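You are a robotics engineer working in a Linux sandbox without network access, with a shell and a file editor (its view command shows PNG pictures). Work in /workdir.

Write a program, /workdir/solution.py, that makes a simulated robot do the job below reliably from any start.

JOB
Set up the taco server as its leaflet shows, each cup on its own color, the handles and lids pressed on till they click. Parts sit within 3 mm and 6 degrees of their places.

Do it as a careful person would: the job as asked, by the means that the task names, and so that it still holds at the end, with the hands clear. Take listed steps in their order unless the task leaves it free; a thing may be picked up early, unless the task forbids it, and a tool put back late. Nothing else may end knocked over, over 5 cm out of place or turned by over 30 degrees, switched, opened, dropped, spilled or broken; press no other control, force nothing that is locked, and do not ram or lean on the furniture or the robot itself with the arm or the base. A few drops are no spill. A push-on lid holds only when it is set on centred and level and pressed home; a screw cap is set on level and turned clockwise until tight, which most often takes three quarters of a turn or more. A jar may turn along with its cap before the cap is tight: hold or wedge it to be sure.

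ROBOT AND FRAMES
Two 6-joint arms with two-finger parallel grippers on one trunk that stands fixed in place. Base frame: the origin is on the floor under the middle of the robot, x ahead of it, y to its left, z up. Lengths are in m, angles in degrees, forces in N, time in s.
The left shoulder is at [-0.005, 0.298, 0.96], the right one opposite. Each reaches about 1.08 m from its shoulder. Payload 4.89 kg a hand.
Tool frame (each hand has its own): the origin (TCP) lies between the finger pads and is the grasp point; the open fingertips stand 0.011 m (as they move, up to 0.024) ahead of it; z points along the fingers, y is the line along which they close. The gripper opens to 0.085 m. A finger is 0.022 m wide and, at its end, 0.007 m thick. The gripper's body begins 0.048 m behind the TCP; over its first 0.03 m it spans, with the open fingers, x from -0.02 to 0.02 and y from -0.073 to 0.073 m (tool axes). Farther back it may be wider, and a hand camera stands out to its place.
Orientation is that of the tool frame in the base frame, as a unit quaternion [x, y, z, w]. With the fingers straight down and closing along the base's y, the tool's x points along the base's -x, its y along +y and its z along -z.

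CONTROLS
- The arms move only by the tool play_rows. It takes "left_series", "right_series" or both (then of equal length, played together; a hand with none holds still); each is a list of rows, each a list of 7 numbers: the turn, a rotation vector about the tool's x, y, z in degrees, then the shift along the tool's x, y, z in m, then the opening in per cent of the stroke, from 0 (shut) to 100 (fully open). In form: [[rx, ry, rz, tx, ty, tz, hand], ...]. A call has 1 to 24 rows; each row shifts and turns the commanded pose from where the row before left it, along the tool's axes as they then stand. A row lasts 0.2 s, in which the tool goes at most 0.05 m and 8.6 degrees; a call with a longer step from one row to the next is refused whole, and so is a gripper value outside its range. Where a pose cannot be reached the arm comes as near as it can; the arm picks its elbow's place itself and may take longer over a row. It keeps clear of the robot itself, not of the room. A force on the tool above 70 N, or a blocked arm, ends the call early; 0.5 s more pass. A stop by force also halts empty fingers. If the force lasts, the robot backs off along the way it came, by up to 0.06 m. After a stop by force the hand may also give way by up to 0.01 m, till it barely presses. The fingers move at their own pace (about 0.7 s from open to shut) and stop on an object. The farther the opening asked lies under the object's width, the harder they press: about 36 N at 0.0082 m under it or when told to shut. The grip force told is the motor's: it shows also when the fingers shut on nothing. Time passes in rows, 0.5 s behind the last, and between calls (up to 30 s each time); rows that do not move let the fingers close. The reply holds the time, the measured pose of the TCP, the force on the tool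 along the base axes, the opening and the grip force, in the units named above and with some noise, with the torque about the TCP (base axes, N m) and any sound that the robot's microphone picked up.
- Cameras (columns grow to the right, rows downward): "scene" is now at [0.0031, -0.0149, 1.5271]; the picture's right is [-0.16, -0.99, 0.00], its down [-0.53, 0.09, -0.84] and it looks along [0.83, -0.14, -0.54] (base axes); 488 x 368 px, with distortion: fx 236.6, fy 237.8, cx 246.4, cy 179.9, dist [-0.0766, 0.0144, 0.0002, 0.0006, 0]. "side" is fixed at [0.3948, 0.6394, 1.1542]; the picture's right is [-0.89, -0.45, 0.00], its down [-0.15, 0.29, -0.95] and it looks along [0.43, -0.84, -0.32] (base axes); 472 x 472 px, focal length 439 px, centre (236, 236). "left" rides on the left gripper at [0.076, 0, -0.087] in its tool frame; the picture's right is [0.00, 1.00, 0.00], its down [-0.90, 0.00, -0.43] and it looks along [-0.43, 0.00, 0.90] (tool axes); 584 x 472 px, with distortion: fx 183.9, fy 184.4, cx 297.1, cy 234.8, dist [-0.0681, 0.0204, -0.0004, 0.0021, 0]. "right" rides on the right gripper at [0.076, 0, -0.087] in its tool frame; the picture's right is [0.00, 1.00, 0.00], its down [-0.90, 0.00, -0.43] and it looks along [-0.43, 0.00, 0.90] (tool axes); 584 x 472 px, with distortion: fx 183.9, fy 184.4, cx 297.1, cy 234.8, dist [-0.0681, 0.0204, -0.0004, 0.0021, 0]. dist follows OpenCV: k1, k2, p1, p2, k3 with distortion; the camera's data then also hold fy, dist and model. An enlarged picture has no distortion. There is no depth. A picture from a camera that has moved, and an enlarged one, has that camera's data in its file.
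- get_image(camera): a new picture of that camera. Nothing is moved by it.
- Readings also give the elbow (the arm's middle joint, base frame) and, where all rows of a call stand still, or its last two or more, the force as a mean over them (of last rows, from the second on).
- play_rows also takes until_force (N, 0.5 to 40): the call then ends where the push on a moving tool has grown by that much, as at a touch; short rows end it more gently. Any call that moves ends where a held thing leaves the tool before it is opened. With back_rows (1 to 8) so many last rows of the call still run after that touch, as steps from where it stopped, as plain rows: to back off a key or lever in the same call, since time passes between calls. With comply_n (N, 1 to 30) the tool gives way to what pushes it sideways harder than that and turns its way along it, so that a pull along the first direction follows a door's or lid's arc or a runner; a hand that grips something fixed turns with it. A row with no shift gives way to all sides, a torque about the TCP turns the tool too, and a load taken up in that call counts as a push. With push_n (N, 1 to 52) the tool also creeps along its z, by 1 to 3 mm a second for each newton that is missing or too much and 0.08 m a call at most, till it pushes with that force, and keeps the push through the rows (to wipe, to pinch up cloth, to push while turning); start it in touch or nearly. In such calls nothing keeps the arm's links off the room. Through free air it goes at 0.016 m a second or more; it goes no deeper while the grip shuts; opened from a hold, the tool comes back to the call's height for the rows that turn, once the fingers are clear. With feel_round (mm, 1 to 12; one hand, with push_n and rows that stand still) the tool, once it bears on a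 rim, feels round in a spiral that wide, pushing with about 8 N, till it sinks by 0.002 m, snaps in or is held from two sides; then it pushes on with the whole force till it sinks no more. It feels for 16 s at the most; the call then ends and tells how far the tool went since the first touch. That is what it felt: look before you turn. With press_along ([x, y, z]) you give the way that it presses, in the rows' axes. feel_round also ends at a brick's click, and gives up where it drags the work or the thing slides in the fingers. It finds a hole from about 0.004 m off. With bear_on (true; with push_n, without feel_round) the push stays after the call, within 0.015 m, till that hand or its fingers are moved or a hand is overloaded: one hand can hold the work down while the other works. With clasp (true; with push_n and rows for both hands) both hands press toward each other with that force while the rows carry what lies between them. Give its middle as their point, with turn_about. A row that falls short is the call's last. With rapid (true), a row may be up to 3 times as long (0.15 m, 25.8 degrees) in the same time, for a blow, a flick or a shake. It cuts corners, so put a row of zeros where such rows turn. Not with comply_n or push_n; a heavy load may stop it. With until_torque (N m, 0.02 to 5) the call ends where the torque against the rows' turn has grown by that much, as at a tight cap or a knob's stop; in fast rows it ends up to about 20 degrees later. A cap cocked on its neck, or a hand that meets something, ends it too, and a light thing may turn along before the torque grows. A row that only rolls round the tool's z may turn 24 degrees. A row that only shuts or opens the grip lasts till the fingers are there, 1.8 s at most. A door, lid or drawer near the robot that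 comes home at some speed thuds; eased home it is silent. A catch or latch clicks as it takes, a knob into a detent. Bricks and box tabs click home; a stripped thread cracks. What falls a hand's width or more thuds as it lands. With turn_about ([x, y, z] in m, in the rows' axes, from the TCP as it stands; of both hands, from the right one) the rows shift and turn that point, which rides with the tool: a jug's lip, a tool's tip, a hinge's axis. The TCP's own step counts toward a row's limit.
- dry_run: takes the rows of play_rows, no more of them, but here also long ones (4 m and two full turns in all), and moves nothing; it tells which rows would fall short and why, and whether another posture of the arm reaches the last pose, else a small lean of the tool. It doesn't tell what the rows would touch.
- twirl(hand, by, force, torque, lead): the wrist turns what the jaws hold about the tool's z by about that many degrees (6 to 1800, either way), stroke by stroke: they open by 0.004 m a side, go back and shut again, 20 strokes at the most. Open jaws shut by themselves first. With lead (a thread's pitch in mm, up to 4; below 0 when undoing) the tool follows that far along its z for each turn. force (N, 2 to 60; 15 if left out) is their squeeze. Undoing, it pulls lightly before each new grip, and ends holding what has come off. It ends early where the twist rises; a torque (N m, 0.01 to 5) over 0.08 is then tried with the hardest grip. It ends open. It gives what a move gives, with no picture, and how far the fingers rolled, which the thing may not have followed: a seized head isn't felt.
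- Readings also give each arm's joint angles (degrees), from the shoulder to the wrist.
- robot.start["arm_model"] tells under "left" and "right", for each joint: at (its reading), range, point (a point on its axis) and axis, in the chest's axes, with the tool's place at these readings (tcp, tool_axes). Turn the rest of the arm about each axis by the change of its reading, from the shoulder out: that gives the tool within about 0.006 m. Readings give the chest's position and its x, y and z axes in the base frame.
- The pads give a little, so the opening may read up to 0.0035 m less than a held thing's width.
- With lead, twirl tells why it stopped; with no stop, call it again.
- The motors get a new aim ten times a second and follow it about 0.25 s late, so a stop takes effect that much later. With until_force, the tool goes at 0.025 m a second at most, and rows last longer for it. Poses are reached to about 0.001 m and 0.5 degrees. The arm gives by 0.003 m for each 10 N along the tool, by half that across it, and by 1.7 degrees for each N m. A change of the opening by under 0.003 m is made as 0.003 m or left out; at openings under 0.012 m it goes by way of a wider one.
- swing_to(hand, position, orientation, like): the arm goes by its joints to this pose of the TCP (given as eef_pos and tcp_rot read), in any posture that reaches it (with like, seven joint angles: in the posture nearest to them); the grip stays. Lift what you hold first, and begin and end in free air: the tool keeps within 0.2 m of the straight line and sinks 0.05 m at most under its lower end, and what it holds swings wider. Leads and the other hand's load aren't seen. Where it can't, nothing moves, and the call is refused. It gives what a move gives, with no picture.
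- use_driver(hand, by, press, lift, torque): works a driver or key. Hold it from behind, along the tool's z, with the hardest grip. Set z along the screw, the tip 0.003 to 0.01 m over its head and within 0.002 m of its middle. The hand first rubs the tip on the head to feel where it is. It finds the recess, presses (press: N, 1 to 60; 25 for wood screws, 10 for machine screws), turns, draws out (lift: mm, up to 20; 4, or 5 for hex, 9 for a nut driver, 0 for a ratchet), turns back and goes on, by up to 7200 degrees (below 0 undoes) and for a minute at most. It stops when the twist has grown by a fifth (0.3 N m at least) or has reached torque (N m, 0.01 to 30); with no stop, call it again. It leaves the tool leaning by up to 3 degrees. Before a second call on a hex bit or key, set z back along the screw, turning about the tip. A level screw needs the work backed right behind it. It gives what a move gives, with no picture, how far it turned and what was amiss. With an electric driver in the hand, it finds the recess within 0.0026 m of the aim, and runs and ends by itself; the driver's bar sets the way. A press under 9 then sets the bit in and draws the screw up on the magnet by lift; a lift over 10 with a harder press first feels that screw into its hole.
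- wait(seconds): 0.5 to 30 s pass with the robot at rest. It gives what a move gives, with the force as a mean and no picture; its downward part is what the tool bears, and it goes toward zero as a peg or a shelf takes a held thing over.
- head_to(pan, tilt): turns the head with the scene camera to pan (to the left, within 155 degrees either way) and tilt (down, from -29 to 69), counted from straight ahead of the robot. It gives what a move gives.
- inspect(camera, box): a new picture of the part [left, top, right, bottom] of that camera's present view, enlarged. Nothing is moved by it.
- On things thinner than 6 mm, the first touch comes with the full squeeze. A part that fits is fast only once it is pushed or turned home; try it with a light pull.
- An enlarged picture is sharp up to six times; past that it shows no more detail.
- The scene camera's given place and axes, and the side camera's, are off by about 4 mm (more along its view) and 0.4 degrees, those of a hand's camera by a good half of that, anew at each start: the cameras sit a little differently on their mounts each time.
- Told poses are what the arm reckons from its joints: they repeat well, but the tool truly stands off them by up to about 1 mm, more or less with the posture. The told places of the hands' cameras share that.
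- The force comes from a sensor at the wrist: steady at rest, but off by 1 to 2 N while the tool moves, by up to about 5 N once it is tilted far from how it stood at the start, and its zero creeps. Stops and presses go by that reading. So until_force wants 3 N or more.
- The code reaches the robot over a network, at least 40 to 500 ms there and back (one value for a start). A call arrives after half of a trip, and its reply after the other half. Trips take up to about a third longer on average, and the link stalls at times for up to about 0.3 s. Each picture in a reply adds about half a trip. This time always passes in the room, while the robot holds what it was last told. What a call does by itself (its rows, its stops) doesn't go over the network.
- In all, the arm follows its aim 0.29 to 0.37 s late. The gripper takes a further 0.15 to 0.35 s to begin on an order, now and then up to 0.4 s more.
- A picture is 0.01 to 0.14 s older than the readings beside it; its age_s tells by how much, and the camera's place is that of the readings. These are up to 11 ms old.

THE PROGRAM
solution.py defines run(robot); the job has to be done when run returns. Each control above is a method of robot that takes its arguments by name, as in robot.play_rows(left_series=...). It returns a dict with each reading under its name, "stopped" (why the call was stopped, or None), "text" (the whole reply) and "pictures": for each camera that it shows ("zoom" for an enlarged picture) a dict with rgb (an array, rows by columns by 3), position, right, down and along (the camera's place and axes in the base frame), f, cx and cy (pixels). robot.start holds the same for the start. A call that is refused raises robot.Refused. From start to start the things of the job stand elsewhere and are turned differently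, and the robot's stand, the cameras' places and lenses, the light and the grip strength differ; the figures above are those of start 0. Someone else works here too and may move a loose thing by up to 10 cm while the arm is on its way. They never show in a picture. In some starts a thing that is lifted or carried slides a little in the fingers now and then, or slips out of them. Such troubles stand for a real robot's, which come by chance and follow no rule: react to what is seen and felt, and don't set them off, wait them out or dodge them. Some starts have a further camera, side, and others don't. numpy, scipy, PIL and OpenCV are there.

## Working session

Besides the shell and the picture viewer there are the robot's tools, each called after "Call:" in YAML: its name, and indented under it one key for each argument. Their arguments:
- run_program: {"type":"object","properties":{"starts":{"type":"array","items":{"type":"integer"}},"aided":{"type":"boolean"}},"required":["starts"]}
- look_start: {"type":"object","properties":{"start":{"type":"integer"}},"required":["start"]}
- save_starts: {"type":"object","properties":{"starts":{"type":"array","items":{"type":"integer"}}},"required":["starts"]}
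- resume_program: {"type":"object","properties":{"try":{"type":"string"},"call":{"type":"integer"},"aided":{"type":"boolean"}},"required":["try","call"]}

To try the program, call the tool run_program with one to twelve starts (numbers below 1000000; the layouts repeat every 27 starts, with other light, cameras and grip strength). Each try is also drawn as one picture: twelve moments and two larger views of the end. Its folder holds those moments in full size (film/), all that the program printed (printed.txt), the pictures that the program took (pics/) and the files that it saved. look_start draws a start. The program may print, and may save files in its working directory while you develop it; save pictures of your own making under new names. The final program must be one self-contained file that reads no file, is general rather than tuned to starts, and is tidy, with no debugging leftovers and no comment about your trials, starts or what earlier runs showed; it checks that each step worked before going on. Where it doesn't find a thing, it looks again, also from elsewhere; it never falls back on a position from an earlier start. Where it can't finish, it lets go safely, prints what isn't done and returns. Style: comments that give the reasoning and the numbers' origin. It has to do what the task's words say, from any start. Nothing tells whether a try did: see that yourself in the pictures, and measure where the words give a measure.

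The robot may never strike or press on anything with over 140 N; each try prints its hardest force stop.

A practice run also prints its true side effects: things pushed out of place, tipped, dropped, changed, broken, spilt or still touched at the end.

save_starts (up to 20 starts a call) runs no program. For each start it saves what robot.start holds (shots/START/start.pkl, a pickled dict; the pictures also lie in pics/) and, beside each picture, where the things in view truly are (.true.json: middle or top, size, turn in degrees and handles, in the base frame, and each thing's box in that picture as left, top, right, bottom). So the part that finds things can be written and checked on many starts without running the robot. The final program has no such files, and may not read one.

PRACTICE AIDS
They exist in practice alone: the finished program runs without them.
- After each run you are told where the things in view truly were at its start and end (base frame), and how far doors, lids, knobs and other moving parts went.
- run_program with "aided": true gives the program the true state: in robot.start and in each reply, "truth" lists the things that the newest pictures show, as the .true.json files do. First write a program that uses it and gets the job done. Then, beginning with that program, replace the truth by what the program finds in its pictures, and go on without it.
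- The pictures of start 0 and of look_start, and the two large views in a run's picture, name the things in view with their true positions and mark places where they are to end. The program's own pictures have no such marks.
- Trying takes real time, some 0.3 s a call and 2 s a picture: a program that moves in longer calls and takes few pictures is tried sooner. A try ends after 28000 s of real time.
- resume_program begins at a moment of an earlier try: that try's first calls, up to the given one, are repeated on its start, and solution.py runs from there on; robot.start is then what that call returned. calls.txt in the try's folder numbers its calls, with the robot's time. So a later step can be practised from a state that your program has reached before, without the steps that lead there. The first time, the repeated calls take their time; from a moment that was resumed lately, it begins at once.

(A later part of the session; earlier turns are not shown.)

```bash
cd /workdir && cat src/a_head.py src/b_shapes.py
```

```text
"""Set up the taco server as its leaflet shows.

The leaflet's order is kept: four dividers into the slots, the tie rod through
them, two handles, three cups, three lids, three spoons, three shells.

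Every part is known by a wire model of its edges. Parts are found by matching
these models to enlarged pictures and measured by fitting them to the edges:
once before the grasp, once in the hand over their place, and once after the
release. Grasps and routes are chosen against a model of the arms and of all
that was seen on the table. Lengths are in metres and angles in degrees, but the
parts' drawings are in millimetres. A pose is a 4 x 4 matrix.
"""
import itertools
from collections import namedtuple
from functools import cached_property

import cv2
import numpy as np
from scipy import ndimage
from scipy.optimize import least_squares
from scipy.spatial.transform import Rotation

MM = 0.001


class Setback(Exception):
    """A step did not work out; it may be tried again."""


class Lost(Setback):
    """Something is not where it was thought to be: the table has to be looked over again."""


# --------------------------------------------------------------------------
# Poses
# --------------------------------------------------------------------------

X, Y, Z = np.eye(3)
# The tool with its fingers down and its camera on the robot's side.
DOWN = np.diag([-1.0, 1.0, -1.0, 1.0])
inv = np.linalg.inv


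def norm(v):
    return np.linalg.norm(v, axis=-1)


def unit(v):
    v = np.asarray(v, float)
    return v / np.maximum(norm(v), 1e-12)[..., None]


def dot(a, b):
    return np.einsum('...i,...i->...', a, b)


def shift(v):
    """The pose (or poses) of a shift by v."""
    v = np.asarray(v, float)
    pose = np.tile(np.eye(4), v.shape[:-1] + (1, 1))
    pose[..., :3, 3] = v
    return pose


def turn(axis, degrees=1.0):
    """The pose (or poses) of a turn by the rotation vector axis * degrees."""
    vector = np.asarray(degrees, float)[..., None] * axis
    pose = shift(np.zeros_like(vector))
    matrix = Rotation.from_rotvec(vector.reshape(-1, 3), degrees=True).as_matrix()
    pose[..., :3, :3] = matrix.reshape(vector.shape + (3,))
    return pose


def motion(six):
    """A shift and a rotation vector as one pose."""
    return shift(six[..., :3]) @ turn(six[..., 3:])


def six_of(pose):
    """The inverse of motion."""
    return np.r_[pose[:3, 3], Rotation.from_matrix(pose[:3, :3]).as_rotvec(degrees=True)]


def frame(origin, x, y, z):
    pose = shift(origin)
    pose[:3, :3] = np.column_stack([x, y, z])
    return pose


def place_of(pose):
    return pose[..., :3, 3]


def moved_to(pose, place):
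    """The same orientation at another place."""
    return shift(place - place_of(pose)) @ pose


def carry(pose, points):
    """Points given in the pose's frame, in the frame that the pose is given in."""
    points = np.asarray(points, float)
    origin = place_of(pose) if points.ndim == 1 else pose[..., None, :3, 3]
    return swing(pose, points) + origin


def swing(pose, vectors):
    return vectors @ np.swapaxes(pose[..., :3, :3], -1, -2)


def heading(v):
    return np.degrees(np.arctan2(v[..., 1], v[..., 0]))


def angle_between(a, b):
    return np.degrees(np.arccos(np.clip(dot(unit(a), unit(b)), -1, 1)))


def turn_onto(a, b):
    """The least turn that takes direction a to direction b."""
    return turn(unit(np.cross(a, b)), angle_between(a, b))


def lattice(*axes):
    """Every combination of the values given for each axis, one a row."""
    return np.stack(np.meshgrid(*axes, indexing='ij'), -1).reshape(-1, len(axes)).astype(float)


def corners_of(boxes):
    return np.vstack([lattice(*box.T) for box in boxes])


def span(reach, step):
    """Steps from -reach to reach, with zero among them."""
    count = int(reach / step + 1e-6)
    return np.arange(-count, count + 1) * step


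# --------------------------------------------------------------------------
# The kit, in millimetres, as measured on the parts
# --------------------------------------------------------------------------

# The base's frame lies in the middle of its top: x runs toward the cups' end,
# y toward the green well.
BASE_HALF = (162, 100)
BASE_THICK = 20
SLOTS_X = (-112, -68, -24, 20)
WELL_X, WELL_DEPTH = 76, 9
WELLS_Y = {'white': -64, 'red': 0, 'green': 64}
SPOON_X, SPOON_DEPTH = 120, 15
HANDLE_X, HANDLE_LEG, HANDLE_BAR, HANDLE_PIN = 148, 32, 34, 12
ROD_Y, ROD_Z = 69, 26
ROD_SHAFT, ROD_KNOB = 146, 16
CUP_HEIGHT = 38
LID_SKIRT, LID_TOP, LID_KNOB_TOP = 6, 8, 21
SHELL_HEIGHT = 55
# The board that the rod, the handles and the spoons come on, from the middle of its top.
BOARD_THICK = 18
BOARD_ROD, BOARD_HANDLES, BOARD_SPOONS, BOARD_ROW = (75, -22, 8), (-105, -5), (70, 105, 140), 18


class Shape:
    """The wire model of a part.

    Each edge sample has a centre, a tangent and a radius: it stands for one side
    of a tube's outline, or, with radius 0, for a sharp edge. A sharp edge shows
    if one of its two faces does, or, if it is 'faint', only against the
    background. 'darker' tells on which side of it the picture is darker, if any.
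    """

    def __init__(self, name, round_about=None):
        self.name = name
        self.round_about = round_about  # the index of its axis, if it is round
        self.samples = []
        self.patches = {}  # colour: points that have it; a search starts from the very first
        self.solids = []   # (low corner, high corner) of boxes that fill the part
        self.rests = []    # the poses in which it comes to rest over the table top
        self.alike = [np.eye(4)]  # turns that leave the part as it is
        self.twins = [np.eye(4)]  # turns that only a close look tells apart
        self.elbow_room = 6 * MM  # a second sighting within this is the same part
        self.squeeze = 10 * MM    # how far under its width the jaws are sent: the full force
        self.brittle = False
        if round_about is not None:
            self.alike = turn(np.eye(3)[round_about], np.arange(0, 360, 15))

    def edge(self, path, radius=0.0, faces=(0, 0), faint=False, darker=0):
        path = np.asarray(path, float)
        middle = (path[1:] + path[:-1]) / 2
        faces = [np.broadcast_to(face, middle.shape) for face in faces]
        traits = np.broadcast_to([radius * MM, faint, darker], middle.shape)
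        self.samples.append(np.hstack([middle * MM, unit(np.diff(path, axis=0)), *faces, traits]))

    def tube(self, path, radius, dark=False):
        for side in (1, -1):
            self.edge(path, side * radius, darker=-side * dark)

    def ring(self, centre, radius, count, axis=Z, hole=False, taper=0.0, **traits):
        """The rim of a round face that looks along axis, or of a hole in such a face."""
        path = circle(centre, radius, count, axis)
        outward = unit(path[1:] + path[:-1] - 2 * np.asarray(centre))
        self.edge(path, faces=(axis, axis if hole else outward + taper * axis), **traits)

    def polygon(self, corners, counts, **traits):
        for start, end, count in zip(corners, corners[1:] + corners[:1], counts):
            self.edge(line(start, end, count), **traits)

    def block(self, low, high, counts):
        """The twelve edges of a box, with so many samples along each axis."""
        for along in range(3):
            a, b = (along + 1) % 3, (along + 2) % 3
            for side_a, side_b in itertools.product((-1, 1), repeat=2):
                ends = np.array([low, high], float)
                ends[:, a] = (high if side_a > 0 else low)[a]
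                ends[:, b] = (high if side_b > 0 else low)[b]
                self.edge(line(*ends, counts[along]),
                          faces=(side_a * np.eye(3)[a], side_b * np.eye(3)[b]))

    def patch(self, colour, points):
        self.patches[colour] = np.vstack([*self.patches.get(colour, ()), np.multiply(points, MM)])

    def solid(self, low, high):
        self.solids.append(np.array([low, high], float) * MM)

    def rest(self, height, axis=Z, degrees=0):
        self.rests.append(shift(Z * height * MM) @ turn(axis, degrees))

    @cached_property
    def wire(self):
        return np.vstack(self.samples)

    @cached_property
    def bounds(self):
        corners = np.vstack(self.solids)
        return np.array([corners.min(0), corners.max(0)])

    @cached_property
    def middle(self):
        return self.bounds.mean(0)

    @cached_property
    def radius(self):
        return norm(self.wire[:, :3] - self.middle).max()


def line(start, end, count):
    return np.linspace(start, end, count + 1)


def circle(centre, radius, count, axis=Z):
    first = np.roll(np.abs(axis), 1) * radius
    return centre + swing(turn(axis, np.linspace(0, 360, count + 1)), first)


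def base_shape():
    shape = Shape('base')
    low, high = (-BASE_HALF[0], -BASE_HALF[1], -BASE_THICK), (*BASE_HALF, 0)
    shape.block(low, high, (24, 16, 1))
    shape.solid(low, high)
    shape.rest(BASE_THICK)
    for x in SLOTS_X:
        corners = [(x + 3.2, -55, 0), (x + 3.2, 55, 0), (x - 3.2, 55, 0), (x - 3.2, -55, 0)]
        shape.polygon(corners, (9, 1, 9, 1), darker=1)
    for colour in ('red', 'green', 'white'):
        y = WELLS_Y[colour]
        shape.ring((WELL_X, y, 0), 24.5, 16, hole=True)
        shape.ring((SPOON_X, y, 0), 4.3, 8, hole=True, darker=1)
        shape.patch(colour, circle((WELL_X, y, -WELL_DEPTH / 2), 13, 6)[1:])
    for x, y in lattice((-HANDLE_X, HANDLE_X), (-HANDLE_LEG, HANDLE_LEG)):
        shape.ring((x, y, 0), 4.1, 8, hole=True, darker=1)
    return shape


def divider_shape():
    """The origin lies where the plate stands on the base; the hole is at +y."""
    shape = Shape('divider')
    shape.block((-3, -78, 0), (3, 78, 42), (4, 20, 8))
    shape.solid((-3, -78, 0), (3, 78, 42))
    shape.solid((-3, -55, -10), (3, 55, 0))
    for side in (1, -1):
        shape.ring((3 * side, ROD_Y, ROD_Z), 3.8, 10, side * X, hole=True)
        shape.polygon([(2.7 * side, y, z) for y, z in ((55, 0), (55, -9.6), (-55, -9.6), (-55, 0))],
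                      (2, 10, 2), faces=(side * X, side * X))
    shape.patch('wood', [(0, y, 40) for y in (0, 72, -72, 25, -25, 50, -50)])
    shape.twins.append(turn(Z, 180))
    shape.rest(14)  # in its stand
    return shape


def rack_shape():
    """The base with its dividers, which still show when other parts hide most of it."""
    shape = base_shape()
    for x in SLOTS_X:
        shape.block((x - 3, -78, -3), (x + 3, 78, 42), (1, 10, 4))
    shape.samples = [rows[(rows[:, 2] > 0) | (i < len(BASE.samples))]
                     for i, rows in enumerate(shape.samples)]
    return shape


def rod_shape():
    """The origin lies where the shaft leaves the knob; the tip points along -x."""
    shape = Shape('tie rod', round_about=0)
    shape.tube(line((3 - ROD_SHAFT, 0, 0), (-6, 0, 0), 22), 3)
    shape.tube(line((1, 0, 0), (ROD_KNOB - 1, 0, 0), 6), 8, dark=True)
    shape.ring((ROD_KNOB, 0, 0), 7.7, 20, X, faint=True)
    shape.ring((0, 0, 0), 7.9, 20, -X, faint=True)
    shape.ring((-ROD_SHAFT, 0, 0), 1, 6, -X, faint=True, taper=0.7)
    shape.solid((-ROD_SHAFT, -3, -3), (0, 3, 3))
    shape.solid((0, -8, -8), (ROD_KNOB, 8, 8))
    shape.patch('black', [(9, 0, 0), (9, 4, 0), (9, -4, 0), (13, 0, 0), (5, 0, 0)])
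    shape.patch('steel', line((-20, 0, 0), (-140, 0, 0), 6))
    shape.rest(BOARD_THICK + BOARD_ROD[2])
    shape.rest(8, -Y, 2)
    return shape


def handle_shape():
    """The origin lies between the collars' undersides; the bar runs along y."""
    shape = Shape('handle')
    shape.alike.append(turn(Z, 180))
    shape.tube(line((0, -20, HANDLE_BAR), (0, 20, HANDLE_BAR), 8), 4.9)
    shape.solid((-5, -32, 29), (5, 32, 39))
    shape.patch('black', (0, 0, HANDLE_BAR))
    bend = np.radians(np.linspace(0, 90, 5))
    for side in (1, -1):
        y = side * HANDLE_LEG
        shape.tube(line((0, y, 6), (0, y, 22), 4), 4.9)
        shape.tube(np.c_[0 * bend, side * (20 + 12 * np.cos(bend)), 22 + 12 * np.sin(bend)], 4.9)
        shape.tube(line((0, y, -10), (0, y, -2), 2), 3.8)
        shape.ring((0, y, 0), 7.5, 12, -Z, faint=True)
        shape.solid((-5, y - 5, 3), (5, y + 5, 32))
        shape.solid((-7, y - 7, 0), (7, y + 7, 3))
        shape.solid((-4, y - 4, -HANDLE_PIN), (4, y + 4, 0))
        shape.patch('black', [(0, y, 4), (0, y, 18), (0, side * 28, 30), (0, side * 15, HANDLE_BAR)])
    shape.patch('not black', [(0, 0, 12), (0, 0, 50), (0, 48, 20), (0, -48, 20)])
    shape.rest(BOARD_THICK)
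    shape.rest(HANDLE_PIN)
    shape.rest(7.5, Y, 94.4)
    return shape


def cup_shape(colour):
    shape = Shape(colour + ' cup', round_about=2)
    shape.ring((0, 0, CUP_HEIGHT), 27, 36)
    shape.ring((0, 0, CUP_HEIGHT), 24, 18, hole=True)
    shape.ring((0, 0, 1), 23.6, 28, -Z, taper=0.2)
    shape.tube(line((0, 0, 28), (0, 0, 37), 2), 27)
    shape.solid((-24, -24, 0), (24, 24, CUP_HEIGHT))
    shape.patch(colour, [(0, 0, 35), *circle((0, 0, 36), 19, 8)[1:]])
    shape.squeeze = 4.5 * MM
    shape.rest(0)
    return shape


def lid_shape():
    """The lid is clear: both sides of its skirt show."""
    shape = Shape('lid', round_about=2)
    shape.ring((0, 0, 7.5), 30, 32, faint=True)
    for radius in (30, 28.5):
        shape.ring((0, 0, 0), radius, 20, -Z, faint=True)
    shape.ring((0, 0, LID_KNOB_TOP), 8, 20, faint=True, darker=1, taper=0.3)
    shape.ring((0, 0, LID_TOP), 8.1, 20, -Z, faint=True, darker=-1)
    shape.tube(line((0, 0, 10), (0, 0, 19), 3), 8.6, dark=True)
    shape.solid((-26, -26, 0), (26, 26, LID_TOP))
    shape.solid((-8, -8, LID_TOP), (8, 8, LID_KNOB_TOP))
    shape.patch('black', [(0, 0, 16), *circle((0, 0, 16), 5, 4)[1:]])
    shape.patch('not black', circle((0, 0, LID_TOP), 24, 5)[1:])
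    shape.rest(0)
    return shape


def spoon_shape():
    """The origin lies at the stem's end; the bowl is hollow toward -y."""
    shape = Shape('spoon')
    shape.tube(line((0, 0, 2), (0, 0, 14), 2), 4)
    shape.tube(line((0, 0, 16), (0, 0, 60), 12), 4)
    shape.ring((0, 0, 0.5), 3.7, 6, -Z, faint=True)
    around = np.radians(np.linspace(-60, 240, 25))
    shape.edge(np.c_[11 * np.cos(around), 0 * around - 2, 78 + 15.4 * np.sin(around)])
    shape.solid((-4, -4, 0), (4, 4, 64))
    shape.solid((-11, -2.2, 64), (11, 2.2, 93))
    shape.patch('wood', [(0, 0, 78), (7, 0, 78), (-7, 0, 78), (0, 0, 88), (0, 0, 55), (0, 0, 30)])
    shape.twins.append(turn(Z, 180))
    shape.rest(BOARD_THICK - SPOON_DEPTH)
    shape.rest(4, X, -90)
    return shape


def shell_rim(angles, inset=0):
    """A disc, folded round a radius of 9.3 till its walls lean out by 10.5 degrees."""
    across, along = 60 * np.sin(np.radians(angles)), 61.3 * np.cos(np.radians(angles))
    bend = np.minimum(np.abs(across) / 9.3, np.radians(79.5))
    wall, radius = np.abs(across) - 9.3 * bend, 9.3 - inset
    return np.c_[np.sign(across) * (radius * np.sin(bend) + wall * np.cos(bend)), along,
                 10 - radius * np.cos(bend) + wall * np.sin(bend)]


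def shell_shape():
    """The origin lies under the middle of the fold, which runs along y."""
    shape = Shape('shell')
    shape.alike.append(turn(Z, 180))
    shape.edge(shell_rim(np.linspace(0, 360, 73)))
    for side in (1, -1):
        shape.edge(shell_rim(side * np.linspace(40, 140, 15), inset=2.2))
    shape.solid((-12, -60, 0), (12, 60, 25))
    shape.solid((-16, -45, 25), (16, 45, 44))
    shape.solid((-17, -25, 44), (17, 25, SHELL_HEIGHT))
    shape.patch('corn', [(0, 0, 25), (0, 50, 10), (0, -50, 10), (11, 0, 42), (-11, 0, 42),
                         (0, 28, 20), (0, -28, 20)])
    shape.squeeze = 0.95 * MM  # that holds it with a few newtons; twice as much may crack it
    shape.brittle = True
    shape.rest(8)  # in its rack
    shape.rest(0)
    return shape


def board_shape():
    shape = Shape('board')
    shape.block((-160, -35, -BOARD_THICK), (160, 35, 0), (24, 10, 1))
    shape.solid((-160, -35, -BOARD_THICK), (160, 35, 0))
    for x in (-45, 45):
        shape.solid((x - 6, -29, 0), (x + 6, -15, 8.5))  # the rod's rests
    for x, leg in lattice(BOARD_HANDLES, (-HANDLE_LEG, HANDLE_LEG)):
        shape.ring((x + leg, BOARD_ROW, 0), 4.3, 10, hole=True, darker=1)
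    for x in BOARD_SPOONS:
        shape.ring((x, BOARD_ROW, 0), 4.3, 10, hole=True, darker=1)
    shape.patch('wood', [(x, -5, 0) for x in (0, -150, 150, -100, 100, -50, 50)])
    shape.twins.append(turn(Z, 180))
    shape.rest(BOARD_THICK)
    return shape


def leaflet_shape():
    """An A3 sheet that leans back. It is only there to be kept clear of."""
    shape = Shape('leaflet')
    shape.polygon([(0, -210, 0), (0, 210, 0), (0, 210, 297), (0, -210, 297)], (28, 20, 28, 20),
                  faces=(-X, -X))
    shape.solid((-5, -210, 0), (10, 210, 297))
    shape.patch('not table', lattice([0], (0, -195, 195), (15, 70, 150)))
    shape.patch('table', lattice([-15], (-230, 230), (0, 50)))
    shape.rest(0, Y, 30)
    shape.elbow_room = 0.1 * X
    return shape


BASE, DIVIDER, ROD, HANDLE = base_shape(), divider_shape(), rod_shape(), handle_shape()
LID, SPOON, SHELL = lid_shape(), spoon_shape(), shell_shape()
RACK, BOARD, LEAFLET = rack_shape(), board_shape(), leaflet_shape()
CUPS = {colour: cup_shape(colour) for colour in WELLS_Y}
ON_THE_BOARD = {
    ROD: shift(np.array([BOARD_ROD]) * MM),
    HANDLE: shift(lattice(BOARD_HANDLES, [BOARD_ROW], [0]) * MM) @ turn(Z, 90),
    SPOON: shift(lattice(BOARD_SPOONS, [BOARD_ROW], [-SPOON_DEPTH]) * MM),
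}
```

```bash
cd /workdir && cat src/c_vision.py src/d_search.py
```

```text
# --------------------------------------------------------------------------
# Pictures, and fitting wire models to them
# --------------------------------------------------------------------------

def camera_pose(picture):
    pose = frame(picture['position'], picture['right'], picture['down'], picture['along'])
    return motion(six_of(pose))


def ray_share(eye, points, pose, boxes, margin=0.0):
    """At what share of the way from the eye to each point does the sight meet one of the boxes?"""
    back = inv(pose)
    eye = carry(back, eye)
    rays = (carry(back, points) - eye)[:, None] + 1e-12
    boxes = np.asarray(boxes)
    near, far = (boxes[:, 0] - margin - eye) / rays, (boxes[:, 1] + margin - eye) / rays
    enter, leave = np.minimum(near, far).max(-1), np.maximum(near, far).min(-1)
    return np.where((0 < enter) & (enter < leave), enter, np.inf).min(-1)


class View:
    """An enlarged picture (it has no distortion) and its camera's pose."""

    DIRECTIONS = 16
    BLOCK = 5  # pixels

    def __init__(self, picture, pose, screens=()):
        self.rgb = np.asarray(picture['rgb'], np.float32)
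        self.f = picture['f']
        # Array indices count from the first pixel's middle, cx and cy from its corner.
        self.centre = np.array([picture['cx'], picture['cy']]) - 0.5
        self.size = np.array(self.rgb.shape[1::-1])
        self.pose = pose
        self.screens = list(screens)  # (pose, boxes) of the robot's own parts
        self.unblock()

    @property
    def eye(self):
        return place_of(self.pose)

    def pixels(self, points):
        return self.flatten(carry(inv(self.pose), points))

    def flatten(self, local):
        return self.centre + self.f * local[..., :2] / np.maximum(local[..., 2:], 1e-6)

    def contains(self, pixels):
        return ((pixels > 2) & (pixels < self.size - 3)).all(-1)

    def index(self, pixels):
        whole = np.rint(np.clip(pixels, 0, self.size - 1)).astype(int)
        return whole[..., 1], whole[..., 0]

    def hides(self, points, screens=()):
        shares = [ray_share(self.eye, points, *screen, 1 * MM) for screen in self.screens]
        shares += [ray_share(self.eye, points, *screen, -0.5 * MM) for screen in screens]
        return np.min(shares, 0, initial=np.inf) < 1

    def block(self, screens, margin=0.0):
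        """Note boxes that block the sight, for the quick test of many points."""
        rows, columns = [(np.arange(count) + 0.5) * self.BLOCK for count in self.depth.shape]
        flat = (lattice(rows, columns)[:, ::-1] - self.centre) / self.f
        ahead = carry(self.pose, np.c_[flat, np.ones(len(flat))])
        for pose, boxes in screens:
            pixels = self.pixels(carry(pose, corners_of(boxes)))
            if (pixels.max(0) > 0).all() and (pixels.min(0) < self.size).all():
                depth = ray_share(self.eye, ahead, pose, boxes, margin)
                self.depth = np.minimum(self.depth, depth.reshape(self.depth.shape))

    def unblock(self):
        self.depth = np.full(self.size[::-1] // self.BLOCK + 1, np.inf)  # of what blocks the sight
        self.block(self.screens, 2 * MM)

    def spot(self, local):
        """Which points, given in the camera's frame, are in sight, and their array indices."""
        pixels = self.flatten(local)
        rows, columns = self.index(pixels)
        free = local[..., 2] < self.depth[rows // self.BLOCK, columns // self.BLOCK] + 3 * MM
        return self.contains(pixels) & free, (rows, columns)

    @cached_property
    def slopes(self):
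        """The colour gradient across and down the picture, in levels a pixel."""
        smooth = cv2.GaussianBlur(self.rgb, (0, 0), 0.7)
        return [cv2.Sobel(smooth, cv2.CV_32F, *order) / 8 for order in ((1, 0), (0, 1))]

    @cached_property
    def least_edge(self):
        """The gradient that stands out from this picture's grain and from the wood's figure."""
        grain = np.median(np.hypot(*map(norm, self.slopes))[::3, ::3])
        return max(2.2 * grain, 0.03 * np.median(self.rgb[::3, ::3].max(-1)))

    @cached_property
    def edge_distance(self):
        """For each direction of the gradient, every pixel's distance from such an edge."""
        across, down = self.slopes
        edges = cv2.Canny((16 * across).astype(np.int16), (16 * down).astype(np.int16),
                          10 * self.least_edge, 18 * self.least_edge, L2gradient=True) > 0
        strength = np.hypot(norm(across), norm(down))
        edges &= strength > 0.4 * ndimage.maximum_filter(strength, 5)
        angle = 0.5 * np.arctan2(2 * dot(across, down), dot(across, across) - dot(down, down))
        angle += np.pi * (across.sum(-1) * np.cos(angle) + down.sum(-1) * np.sin(angle) < 0)
        sector = 2 * np.pi / self.DIRECTIONS
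        maps = []
        for k in range(self.DIRECTIONS):
            others = np.ones(edges.shape, np.uint8)
            others[edges] = np.cos(angle[edges] - k * sector) < np.cos(sector)
            maps.append(cv2.distanceTransform(others, cv2.DIST_L2, 3).clip(0, 255).astype(np.uint8))
        return np.array(maps)

    @cached_property
    def colours(self):
        """Masks of the kit's colours, wide enough to hold under any cast of the light."""
        red, green, blue = cv2.GaussianBlur(self.rgb, (0, 0), 1.0).transpose(2, 0, 1) + 4
        value = np.maximum(np.maximum(red, green), blue)
        warmth = (red - blue) / (red + blue)
        table = (warmth < -0.09) & (blue > green) & (green > red)
        level = np.median(value[table]) if table.mean() > 0.03 else np.median(value)
        table &= value > 0.45 * level
        black = (value < 0.75 * level) & (np.abs(warmth) < 0.2) & (green < 0.56 * (red + blue))
        return {
            'table': table,
            'not table': ~table,
            'black': black,
            'not black': ~black,
            'white': (red > 0.7 * level) & (np.abs(warmth) < 0.13),
            'steel': np.abs(warmth) < 0.1,
            'red': (red > 1.6 * green) & (green - blue < 0.3 * (red - green)),
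            'green': (green > 0.95 * red) & (green > 1.25 * blue),
            'wood': (warmth > 0.04) & (green > 0.62 * red) & (green > blue) & (green < 1.05 * red),
            'corn': (warmth > 0.2) & (green > 0.55 * red) & (green - blue > 0.7 * (red - green)),
        }

    def edges_near(self, pixels, normals, darker, reach):
        """Search along each normal. Gives the offsets of edges, and how sure each is (0 to 1)."""
        steps = np.arange(-reach - 1, reach + 2)
        grid = (pixels[:, None] + steps[:, None] * normals[:, None]).astype(np.float32)
        across, down = [cv2.remap(slope, grid, None, cv2.INTER_CUBIC) for slope in self.slopes]
        cos, sin = normals.T[..., None, None]
        along = across * cos + down * sin
        strength, askew = norm(along), norm(down * cos - across * sin)
        # Sharpening leaves weak echoes beside a strong edge.
        rival = ndimage.maximum_filter1d(strength, 7, axis=1) + 1e-6
        # A shadow's rim is a broad slope: only what rises above its surroundings counts.
        sharp = np.maximum(strength - 1.5 * ndimage.grey_opening(strength, (1, 9)), 0)
        sure = sharp ** 4 / (sharp ** 4 + self.least_edge ** 4)
        sure *= np.minimum(2 * strength / rival, 1) ** 2 * (askew < 0.6 * strength)
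        sure *= along.sum(-1) * darker[:, None] <= 0
        before, here, after = strength[:, :-2], strength[:, 1:-1], strength[:, 2:]
        peak = (here > before) & (here >= after)
        between = 0.5 * (after - before) / np.maximum(2 * here - before - after, 1e-6)
        return steps[1:-1] + between * peak, sure[:, 1:-1] * peak


def outline(wire, local):
    """A wire model as a camera sees it, for its pose (or poses) in the camera's frame.

    Gives the edge points, the normals of the planes through the eye that touch
    the part there, and whether each sample faces the camera.
    """
    centre, tangent = carry(local, wire[:, :3]), swing(local, wire[:, 3:6])
    side = np.cross(tangent, unit(centre))
    first, second = [dot(swing(local, wire[:, i:i + 3]), centre) <= 0 for i in (6, 9)]
    facing = (first | second) & ~(first & second & (wire[:, 13] > 0)) & (norm(side) > 0.3)
    side = unit(side)
    return centre + wire[:, 12:13] * side, side, facing


class Trace:
    """The edges that one view shows near a wire model at a given pose."""

    def __init__(self, shape, pose, view, reach, screens=()):
        local = inv(view.pose) @ pose
        points, side, shown = outline(shape.wire, local)
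        pixels = view.flatten(points)
        shown &= view.contains(pixels)
        world = carry(view.pose, points)
        # The boxes are square where the part is round: only their cores hide its own edges.
        cores = [box.mean(0) + (box - box.mean(0)) * 0.68 for box in shape.solids]
        shown &= ~view.hides(world, screens) & (ray_share(view.eye, world, pose, cores) > 1)
        self.view, self.shown = view, shown
        self.points = carry(inv(local), points[shown])
        self.pixels, self.normals = pixels[shown], unit(side[shown, :2])
        self.scale = view.f / max(carry(local, shape.middle)[2], 0.05)  # pixels a metre
        self.offsets = self.sure = np.zeros((0, 1))
        if shown.any():
            self.offsets, self.sure = view.edges_near(
                self.pixels, self.normals, shape.wire[shown, 14], int(reach * self.scale) + 3)

    def displacement(self, pose):
        """How far each sample moves along its normal, in pixels, with the part at pose."""
        return dot(self.view.pixels(carry(pose, self.points)) - self.pixels, self.normals)

    def pull(self, now, blur):
        """The edge that draws each sample, its weight, and how well the sample sits on it.

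        An edge counts less the farther off it lies; blur (m) sets how fast.
        """
        spread = max(blur * self.scale, 0.8)
        votes = self.sure * np.exp(-0.5 * ((self.offsets - now[:, None]) / spread) ** 2)
        total = votes.sum(1)
        goal = (votes * self.offsets).sum(1) / np.maximum(total, 1e-9)
        return goal, np.sqrt(total / (total + 0.25)) / spread, votes.max(1)


class Fit:
    """A wire model's pose, fitted to the edges in some views.

    slack holds six tolerances (three shifts, three turns) about the expected pose,
    along the given axes; a tiny one keeps that motion out of the fit. The edges
    draw the model first from afar (reach), then only from close by.
    """

    FINE = 0.4 * MM

    def __init__(self, shape, pose, views, slack, axes=None, reach=3 * MM, screens=(),
                 expected=None):
        expected = pose if expected is None else expected
        pivot = shift(carry(expected, shape.middle)) if axes is None else axes
        rest, slack = inv(pivot) @ expected, np.asarray(slack, float)
        six = six_of(inv(pivot) @ pose @ inv(rest))
        probes = np.vstack([np.zeros(6), np.diag([1e-5] * 3 + [1e-2] * 3)])
        for blur in [*np.geomspace(reach, self.FINE, 4), self.FINE]:
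            traces = [Trace(shape, pose, view, 2.5 * blur, screens) for view in views]
            for _ in range(4):
                # Neighbouring samples err alike, so the expectation weighs three times.
                rows, gaps = [np.diag(3 / slack)], [-3 * six / slack]
                poses = pivot @ motion(six + probes) @ rest
                for trace in traces:
                    moved = trace.displacement(poses)
                    goal, weight, _ = trace.pull(moved[0], blur)
                    rows.append((moved[1:] - moved[0]).T / probes.sum(0) * weight[:, None])
                    gaps.append((goal - moved[0]) * weight)
                six = six + np.linalg.lstsq(np.vstack(rows), np.concatenate(gaps), rcond=None)[0]
            pose = pivot @ motion(six) @ rest
        self.shape, self.pose, self.traces = shape, pose, traces
        self.hits = [trace.pull(trace.displacement(pose), 1.5 * self.FINE)[2] for trace in traces]
        self.seen = sum(map(len, self.hits))
        # The share of the visible samples that lie on an edge; a handful proves nothing.
        self.score = sum(map(np.sum, self.hits)) / max(self.seen, 20)


def mount_error(views, base):
    """How a hand's camera truly sits, from its views of the base in several postures.

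    Only the true mount puts the base at one and the same place in all of them.
    Gives the correction to the camera's told pose, and the base's pose.
    """
    fits = [Fit(BASE, base, [view], [0.01] * 3 + [2] * 3, reach=5 * MM) for view in views]
    fits = [fit for fit in fits if fit.score > 0.5]
    if len(fits) < len(views) - 1:
        raise Setback('the base is not clear in the pictures')
    pulls = [fit.traces[0].pull(fit.traces[0].displacement(fit.pose), Fit.FINE) for fit in fits]

    def misfit(values):
        error, pose = motion(values[:6]), base @ motion(values[6:])
        gaps = [values[:6] / ([3 * MM] * 3 + [0.3] * 3), pose[2, :2] / 2e-4]
        for fit, (goal, weight, _) in zip(fits, pulls):
            told = fit.traces[0].view.pose
            gaps.append((fit.traces[0].displacement(told @ inv(told @ error) @ pose) - goal) * weight / 3)
        return np.concatenate(gaps)

    values = least_squares(misfit, np.zeros(12), x_scale=([MM] * 3 + [0.2] * 3) * 2).x
    return motion(values[:6]), base @ motion(values[6:])


# --------------------------------------------------------------------------
# Finding parts in pictures
# --------------------------------------------------------------------------

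def colour_share(colour, points, views):
    """For each of many sets of points, the share that has the colour where it is in sight."""
    right, seen = np.zeros((2, len(points)))
    middles = points.mean(1)
    for view in views:
        near = view.contains(view.pixels(middles))
        if near.any():
            shown, index = view.spot(carry(inv(view.pose), points[near].reshape(-1, 3)))
            seen[near] += shown.reshape(near.sum(), -1).mean(1)
            right[near] += (shown & view.colours[colour][index]).reshape(near.sum(), -1).mean(1)
    # What is barely in sight is not confirmed.
    return right / np.maximum(seen, 0.7 * min(len(views), 2))


def colour_match(shape, poses, views):
    """For each of many poses, how well the views confirm the part's colours, from 0 to 1."""
    shares = [colour_share(colour, carry(poses, points), views)
              for colour, points in shape.patches.items()]
    return np.prod(shares, 0) ** (1 / len(shares))


def edge_match(shape, poses, views, tolerance, samples=60):
    """For each of many poses, the share of the wire model that lies near a matching edge."""
    wire = shape.wire[np.linspace(0, len(shape.wire) - 1, samples).astype(int)]
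    hits, seen = np.zeros((2, len(poses)))
    middles = carry(poses, shape.middle)
    for view in views:
        near = view.contains(view.pixels(middles))
        if not near.any():
            continue
        points, side, facing = outline(wire, inv(view.pose) @ poses[near])
        shown, index = view.spot(points)
        shown &= facing
        sector = np.rint(heading(side) / 360 * View.DIRECTIONS).astype(int)
        rising, falling = [view.edge_distance[((sector + k) % View.DIRECTIONS, *index)]
                           for k in (0, View.DIRECTIONS // 2)]
        distance = np.minimum(np.where(wire[:, 14] > 0, 255, rising),
                              np.where(wire[:, 14] < 0, 255, falling))
        spread = np.maximum(tolerance * view.f / np.maximum(points[..., 2], 0.01), 1)
        hits[near] += (shown * np.exp(-0.5 * (distance / spread) ** 2)).sum(-1)
        seen[near] += shown.sum(-1)
    # A pose is not borne out by hiding most of the part.
    return hits / (seen + 0.2 * samples)


def home_in(shape, poses, views, spread, axes=None, tries=400):
    """The best match near some poses, by ever narrower scatters round the best so far.

    spread holds six widths (three shifts, three turns) along the given axes.
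    """
    chance = np.random.default_rng(0)
    axes = shift(carry(poses[0], shape.middle)) if axes is None else axes
    spread = np.asarray(spread, float)
    width = max(spread[:3].max(), np.radians(spread[3:].max()) * shape.radius)
    for share in (1, 0.6, 0.35, 0.2):
        scatter = axes @ motion(chance.normal(size=(tries, 6)) * spread * share) @ inv(axes)
        poses = np.concatenate([poses, scatter @ poses[chance.integers(len(poses), size=tries)]])
        match = edge_match(shape, poses, views, max(0.5 * width * share, 0.8 * MM))
        poses = poses[np.argsort(-match)[:tries // 40]]
    return poses[0]


def best_fit(shape, pose, views, spread, slack, screens, axes=None):
    """Fit a part at the expected pose and, in case it has shifted, at the best match near it."""
    for view in views:
        view.unblock()
        view.block(screens)
    expected = Fit(shape, pose, views, slack, axes, 1.5 * MM, screens)
    found = home_in(shape, pose[None], views, spread, axes)
    if shape.round_about is not None:  # no picture tells its turn about its own axis
        axis = np.eye(3)[shape.round_about]
        found = moved_to(turn_onto(swing(pose, axis), swing(found, axis)) @ pose, place_of(found))
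    shifted = Fit(shape, found, views, np.maximum(spread, slack), axes, 1.5 * MM, screens, pose)
    # A free fit always gains a little by chance.
    return shifted if shifted.score > expected.score + 0.12 else expected


def slid_home(shape, pose, views):
    """A long part's sides match wherever it lies along them: find where its ends match too."""
    length = np.eye(3)[np.argmax(np.diff(shape.bounds, axis=0)[0, :2])]
    poses = pose @ shift(span(0.5 * shape.radius, 0.5 * MM)[:, None] * length)
    return poses[np.argmax(edge_match(shape, poses, views, 1 * MM, len(shape.wire)))]


def distinct(poses, shape, count):
    """The first few of the poses, leaving out those close to an earlier one."""
    ends = carry(poses, corners_of([shape.bounds]) if shape.round_about != 2 else [shape.middle])
    chosen, left = [], np.ones(len(poses), bool)
    while left.any() and len(chosen) < count:
        chosen.append(np.argmax(left))
        apart = norm(ends[:, :, None] - ends[chosen[-1]]).min(-1).max(-1)
        left &= apart > max(14 * MM, 0.2 * shape.radius)
    return poses[chosen]


def sunk_share(points, others, margin=-1 * MM):
    """For each set of points, the share that lies inside the boxes of other parts."""
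    inside = np.zeros(points.shape[:-1], bool)
    for pose, boxes in others:
        local = carry(inv(pose), points.reshape(-1, 3)).reshape(points.shape)
        for low, high in boxes:
            inside |= ((local > low - margin) & (local < high + margin)).all(-1)
    return inside.mean(-1)


def candidates(shape, views, places, others, tolerance):
    """Poses in which the part may be resting at one of the places, the likeliest first."""
    yaws = np.arange(0, 360 / len(shape.alike) / len(shape.twins) if len(shape.rests) == 1 else 360,
                     min(np.degrees(2.5 * tolerance / shape.radius), 20))
    yaws = yaws[:1] if shape.round_about == 2 else yaws
    colour, (anchor, *_) = next(iter(shape.patches.items()))
    poses = []
    for rest in shape.rests:
        over = carry(rest, anchor)
        seeds = places + over * Z
        seeds = seeds[colour_share(colour, seeds[:, None], views) > 0.55]
        seeds = seeds[sunk_share(seeds[:, None], others) == 0]
        seeds = shift(np.random.default_rng(0).permutation(seeds)[:250000 // len(yaws)])
        poses.append((seeds[:, None] @ turn(Z, yaws) @ shift(-over) @ rest).reshape(-1, 4, 4))
    poses = np.concatenate(poses)
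    for samples, kept in ((20, 3000), (70, 1000)):
        match = np.zeros(len(poses))
        for batch in np.array_split(np.arange(len(poses)), len(poses) // 10000 + 1):  # to save memory
            colours = colour_match(shape, poses[batch], views)
            batch, colours = batch[colours > 0.6], colours[colours > 0.6]
            match[batch] = colours * edge_match(shape, poses[batch], views, tolerance, samples)
        poses = poses[np.argsort(-match)[:min(kept, np.count_nonzero(match))]]
    return poses[sunk_share(carry(poses, shape.wire[::4, :3]), others) < 0.2]


def find(shape, views, places, count, others=(), hints=()):
    """Fits of such parts, resting at some of the places or as hinted, the clearest first.

    others holds the poses and boxes of the parts that are known already.
    """
    tolerance = max(3 * MM, 0.03 * shape.radius)  # about half the step between the poses tried
    poses = distinct(candidates(shape, views, places, others, tolerance), shape, 2 * count + 8)
    spread = [tolerance, tolerance, 0, 0, 0, np.degrees(tolerance / shape.radius)]
    slack = [tolerance, tolerance, 0.3 * MM, 0.5, 0.5, 5]
    fits = []
    for i, pose in enumerate([*hints, *poses]):
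        near = [view for view in views if view.contains(view.pixels(carry(pose, shape.middle)))]
        pose = home_in(shape, pose[None], near, spread, tries=160) if i >= len(hints) else pose
        fit = Fit(shape, pose, near, slack, reach=0.6 * tolerance, screens=others)
        if fit.score < 0.2:
            continue
        pose = slid_home(shape, fit.pose, near)
        fit = max((Fit(shape, pose @ twin, near, slack, reach=2 * MM, screens=others)
                   for twin in shape.twins), key=lambda fit: fit.score)
        in_sight = np.any([trace.shown for trace in fit.traces], 0).mean()
        fit.score *= colour_match(shape, fit.pose[None], near)[0] * min(in_sight / 0.5, 1)
        fit.score *= 1.4 if i < len(hints) else 1
        fits.append(fit)
    found = []
    for fit in sorted(fits, key=lambda fit: -fit.score):
        taken = [(other.pose, [shape.bounds]) for other in found]
        if sunk_share(carry(fit.pose, shape.wire[:, :3]), taken, shape.elbow_room) < 0.25:
            found.append(fit)
    return found
```

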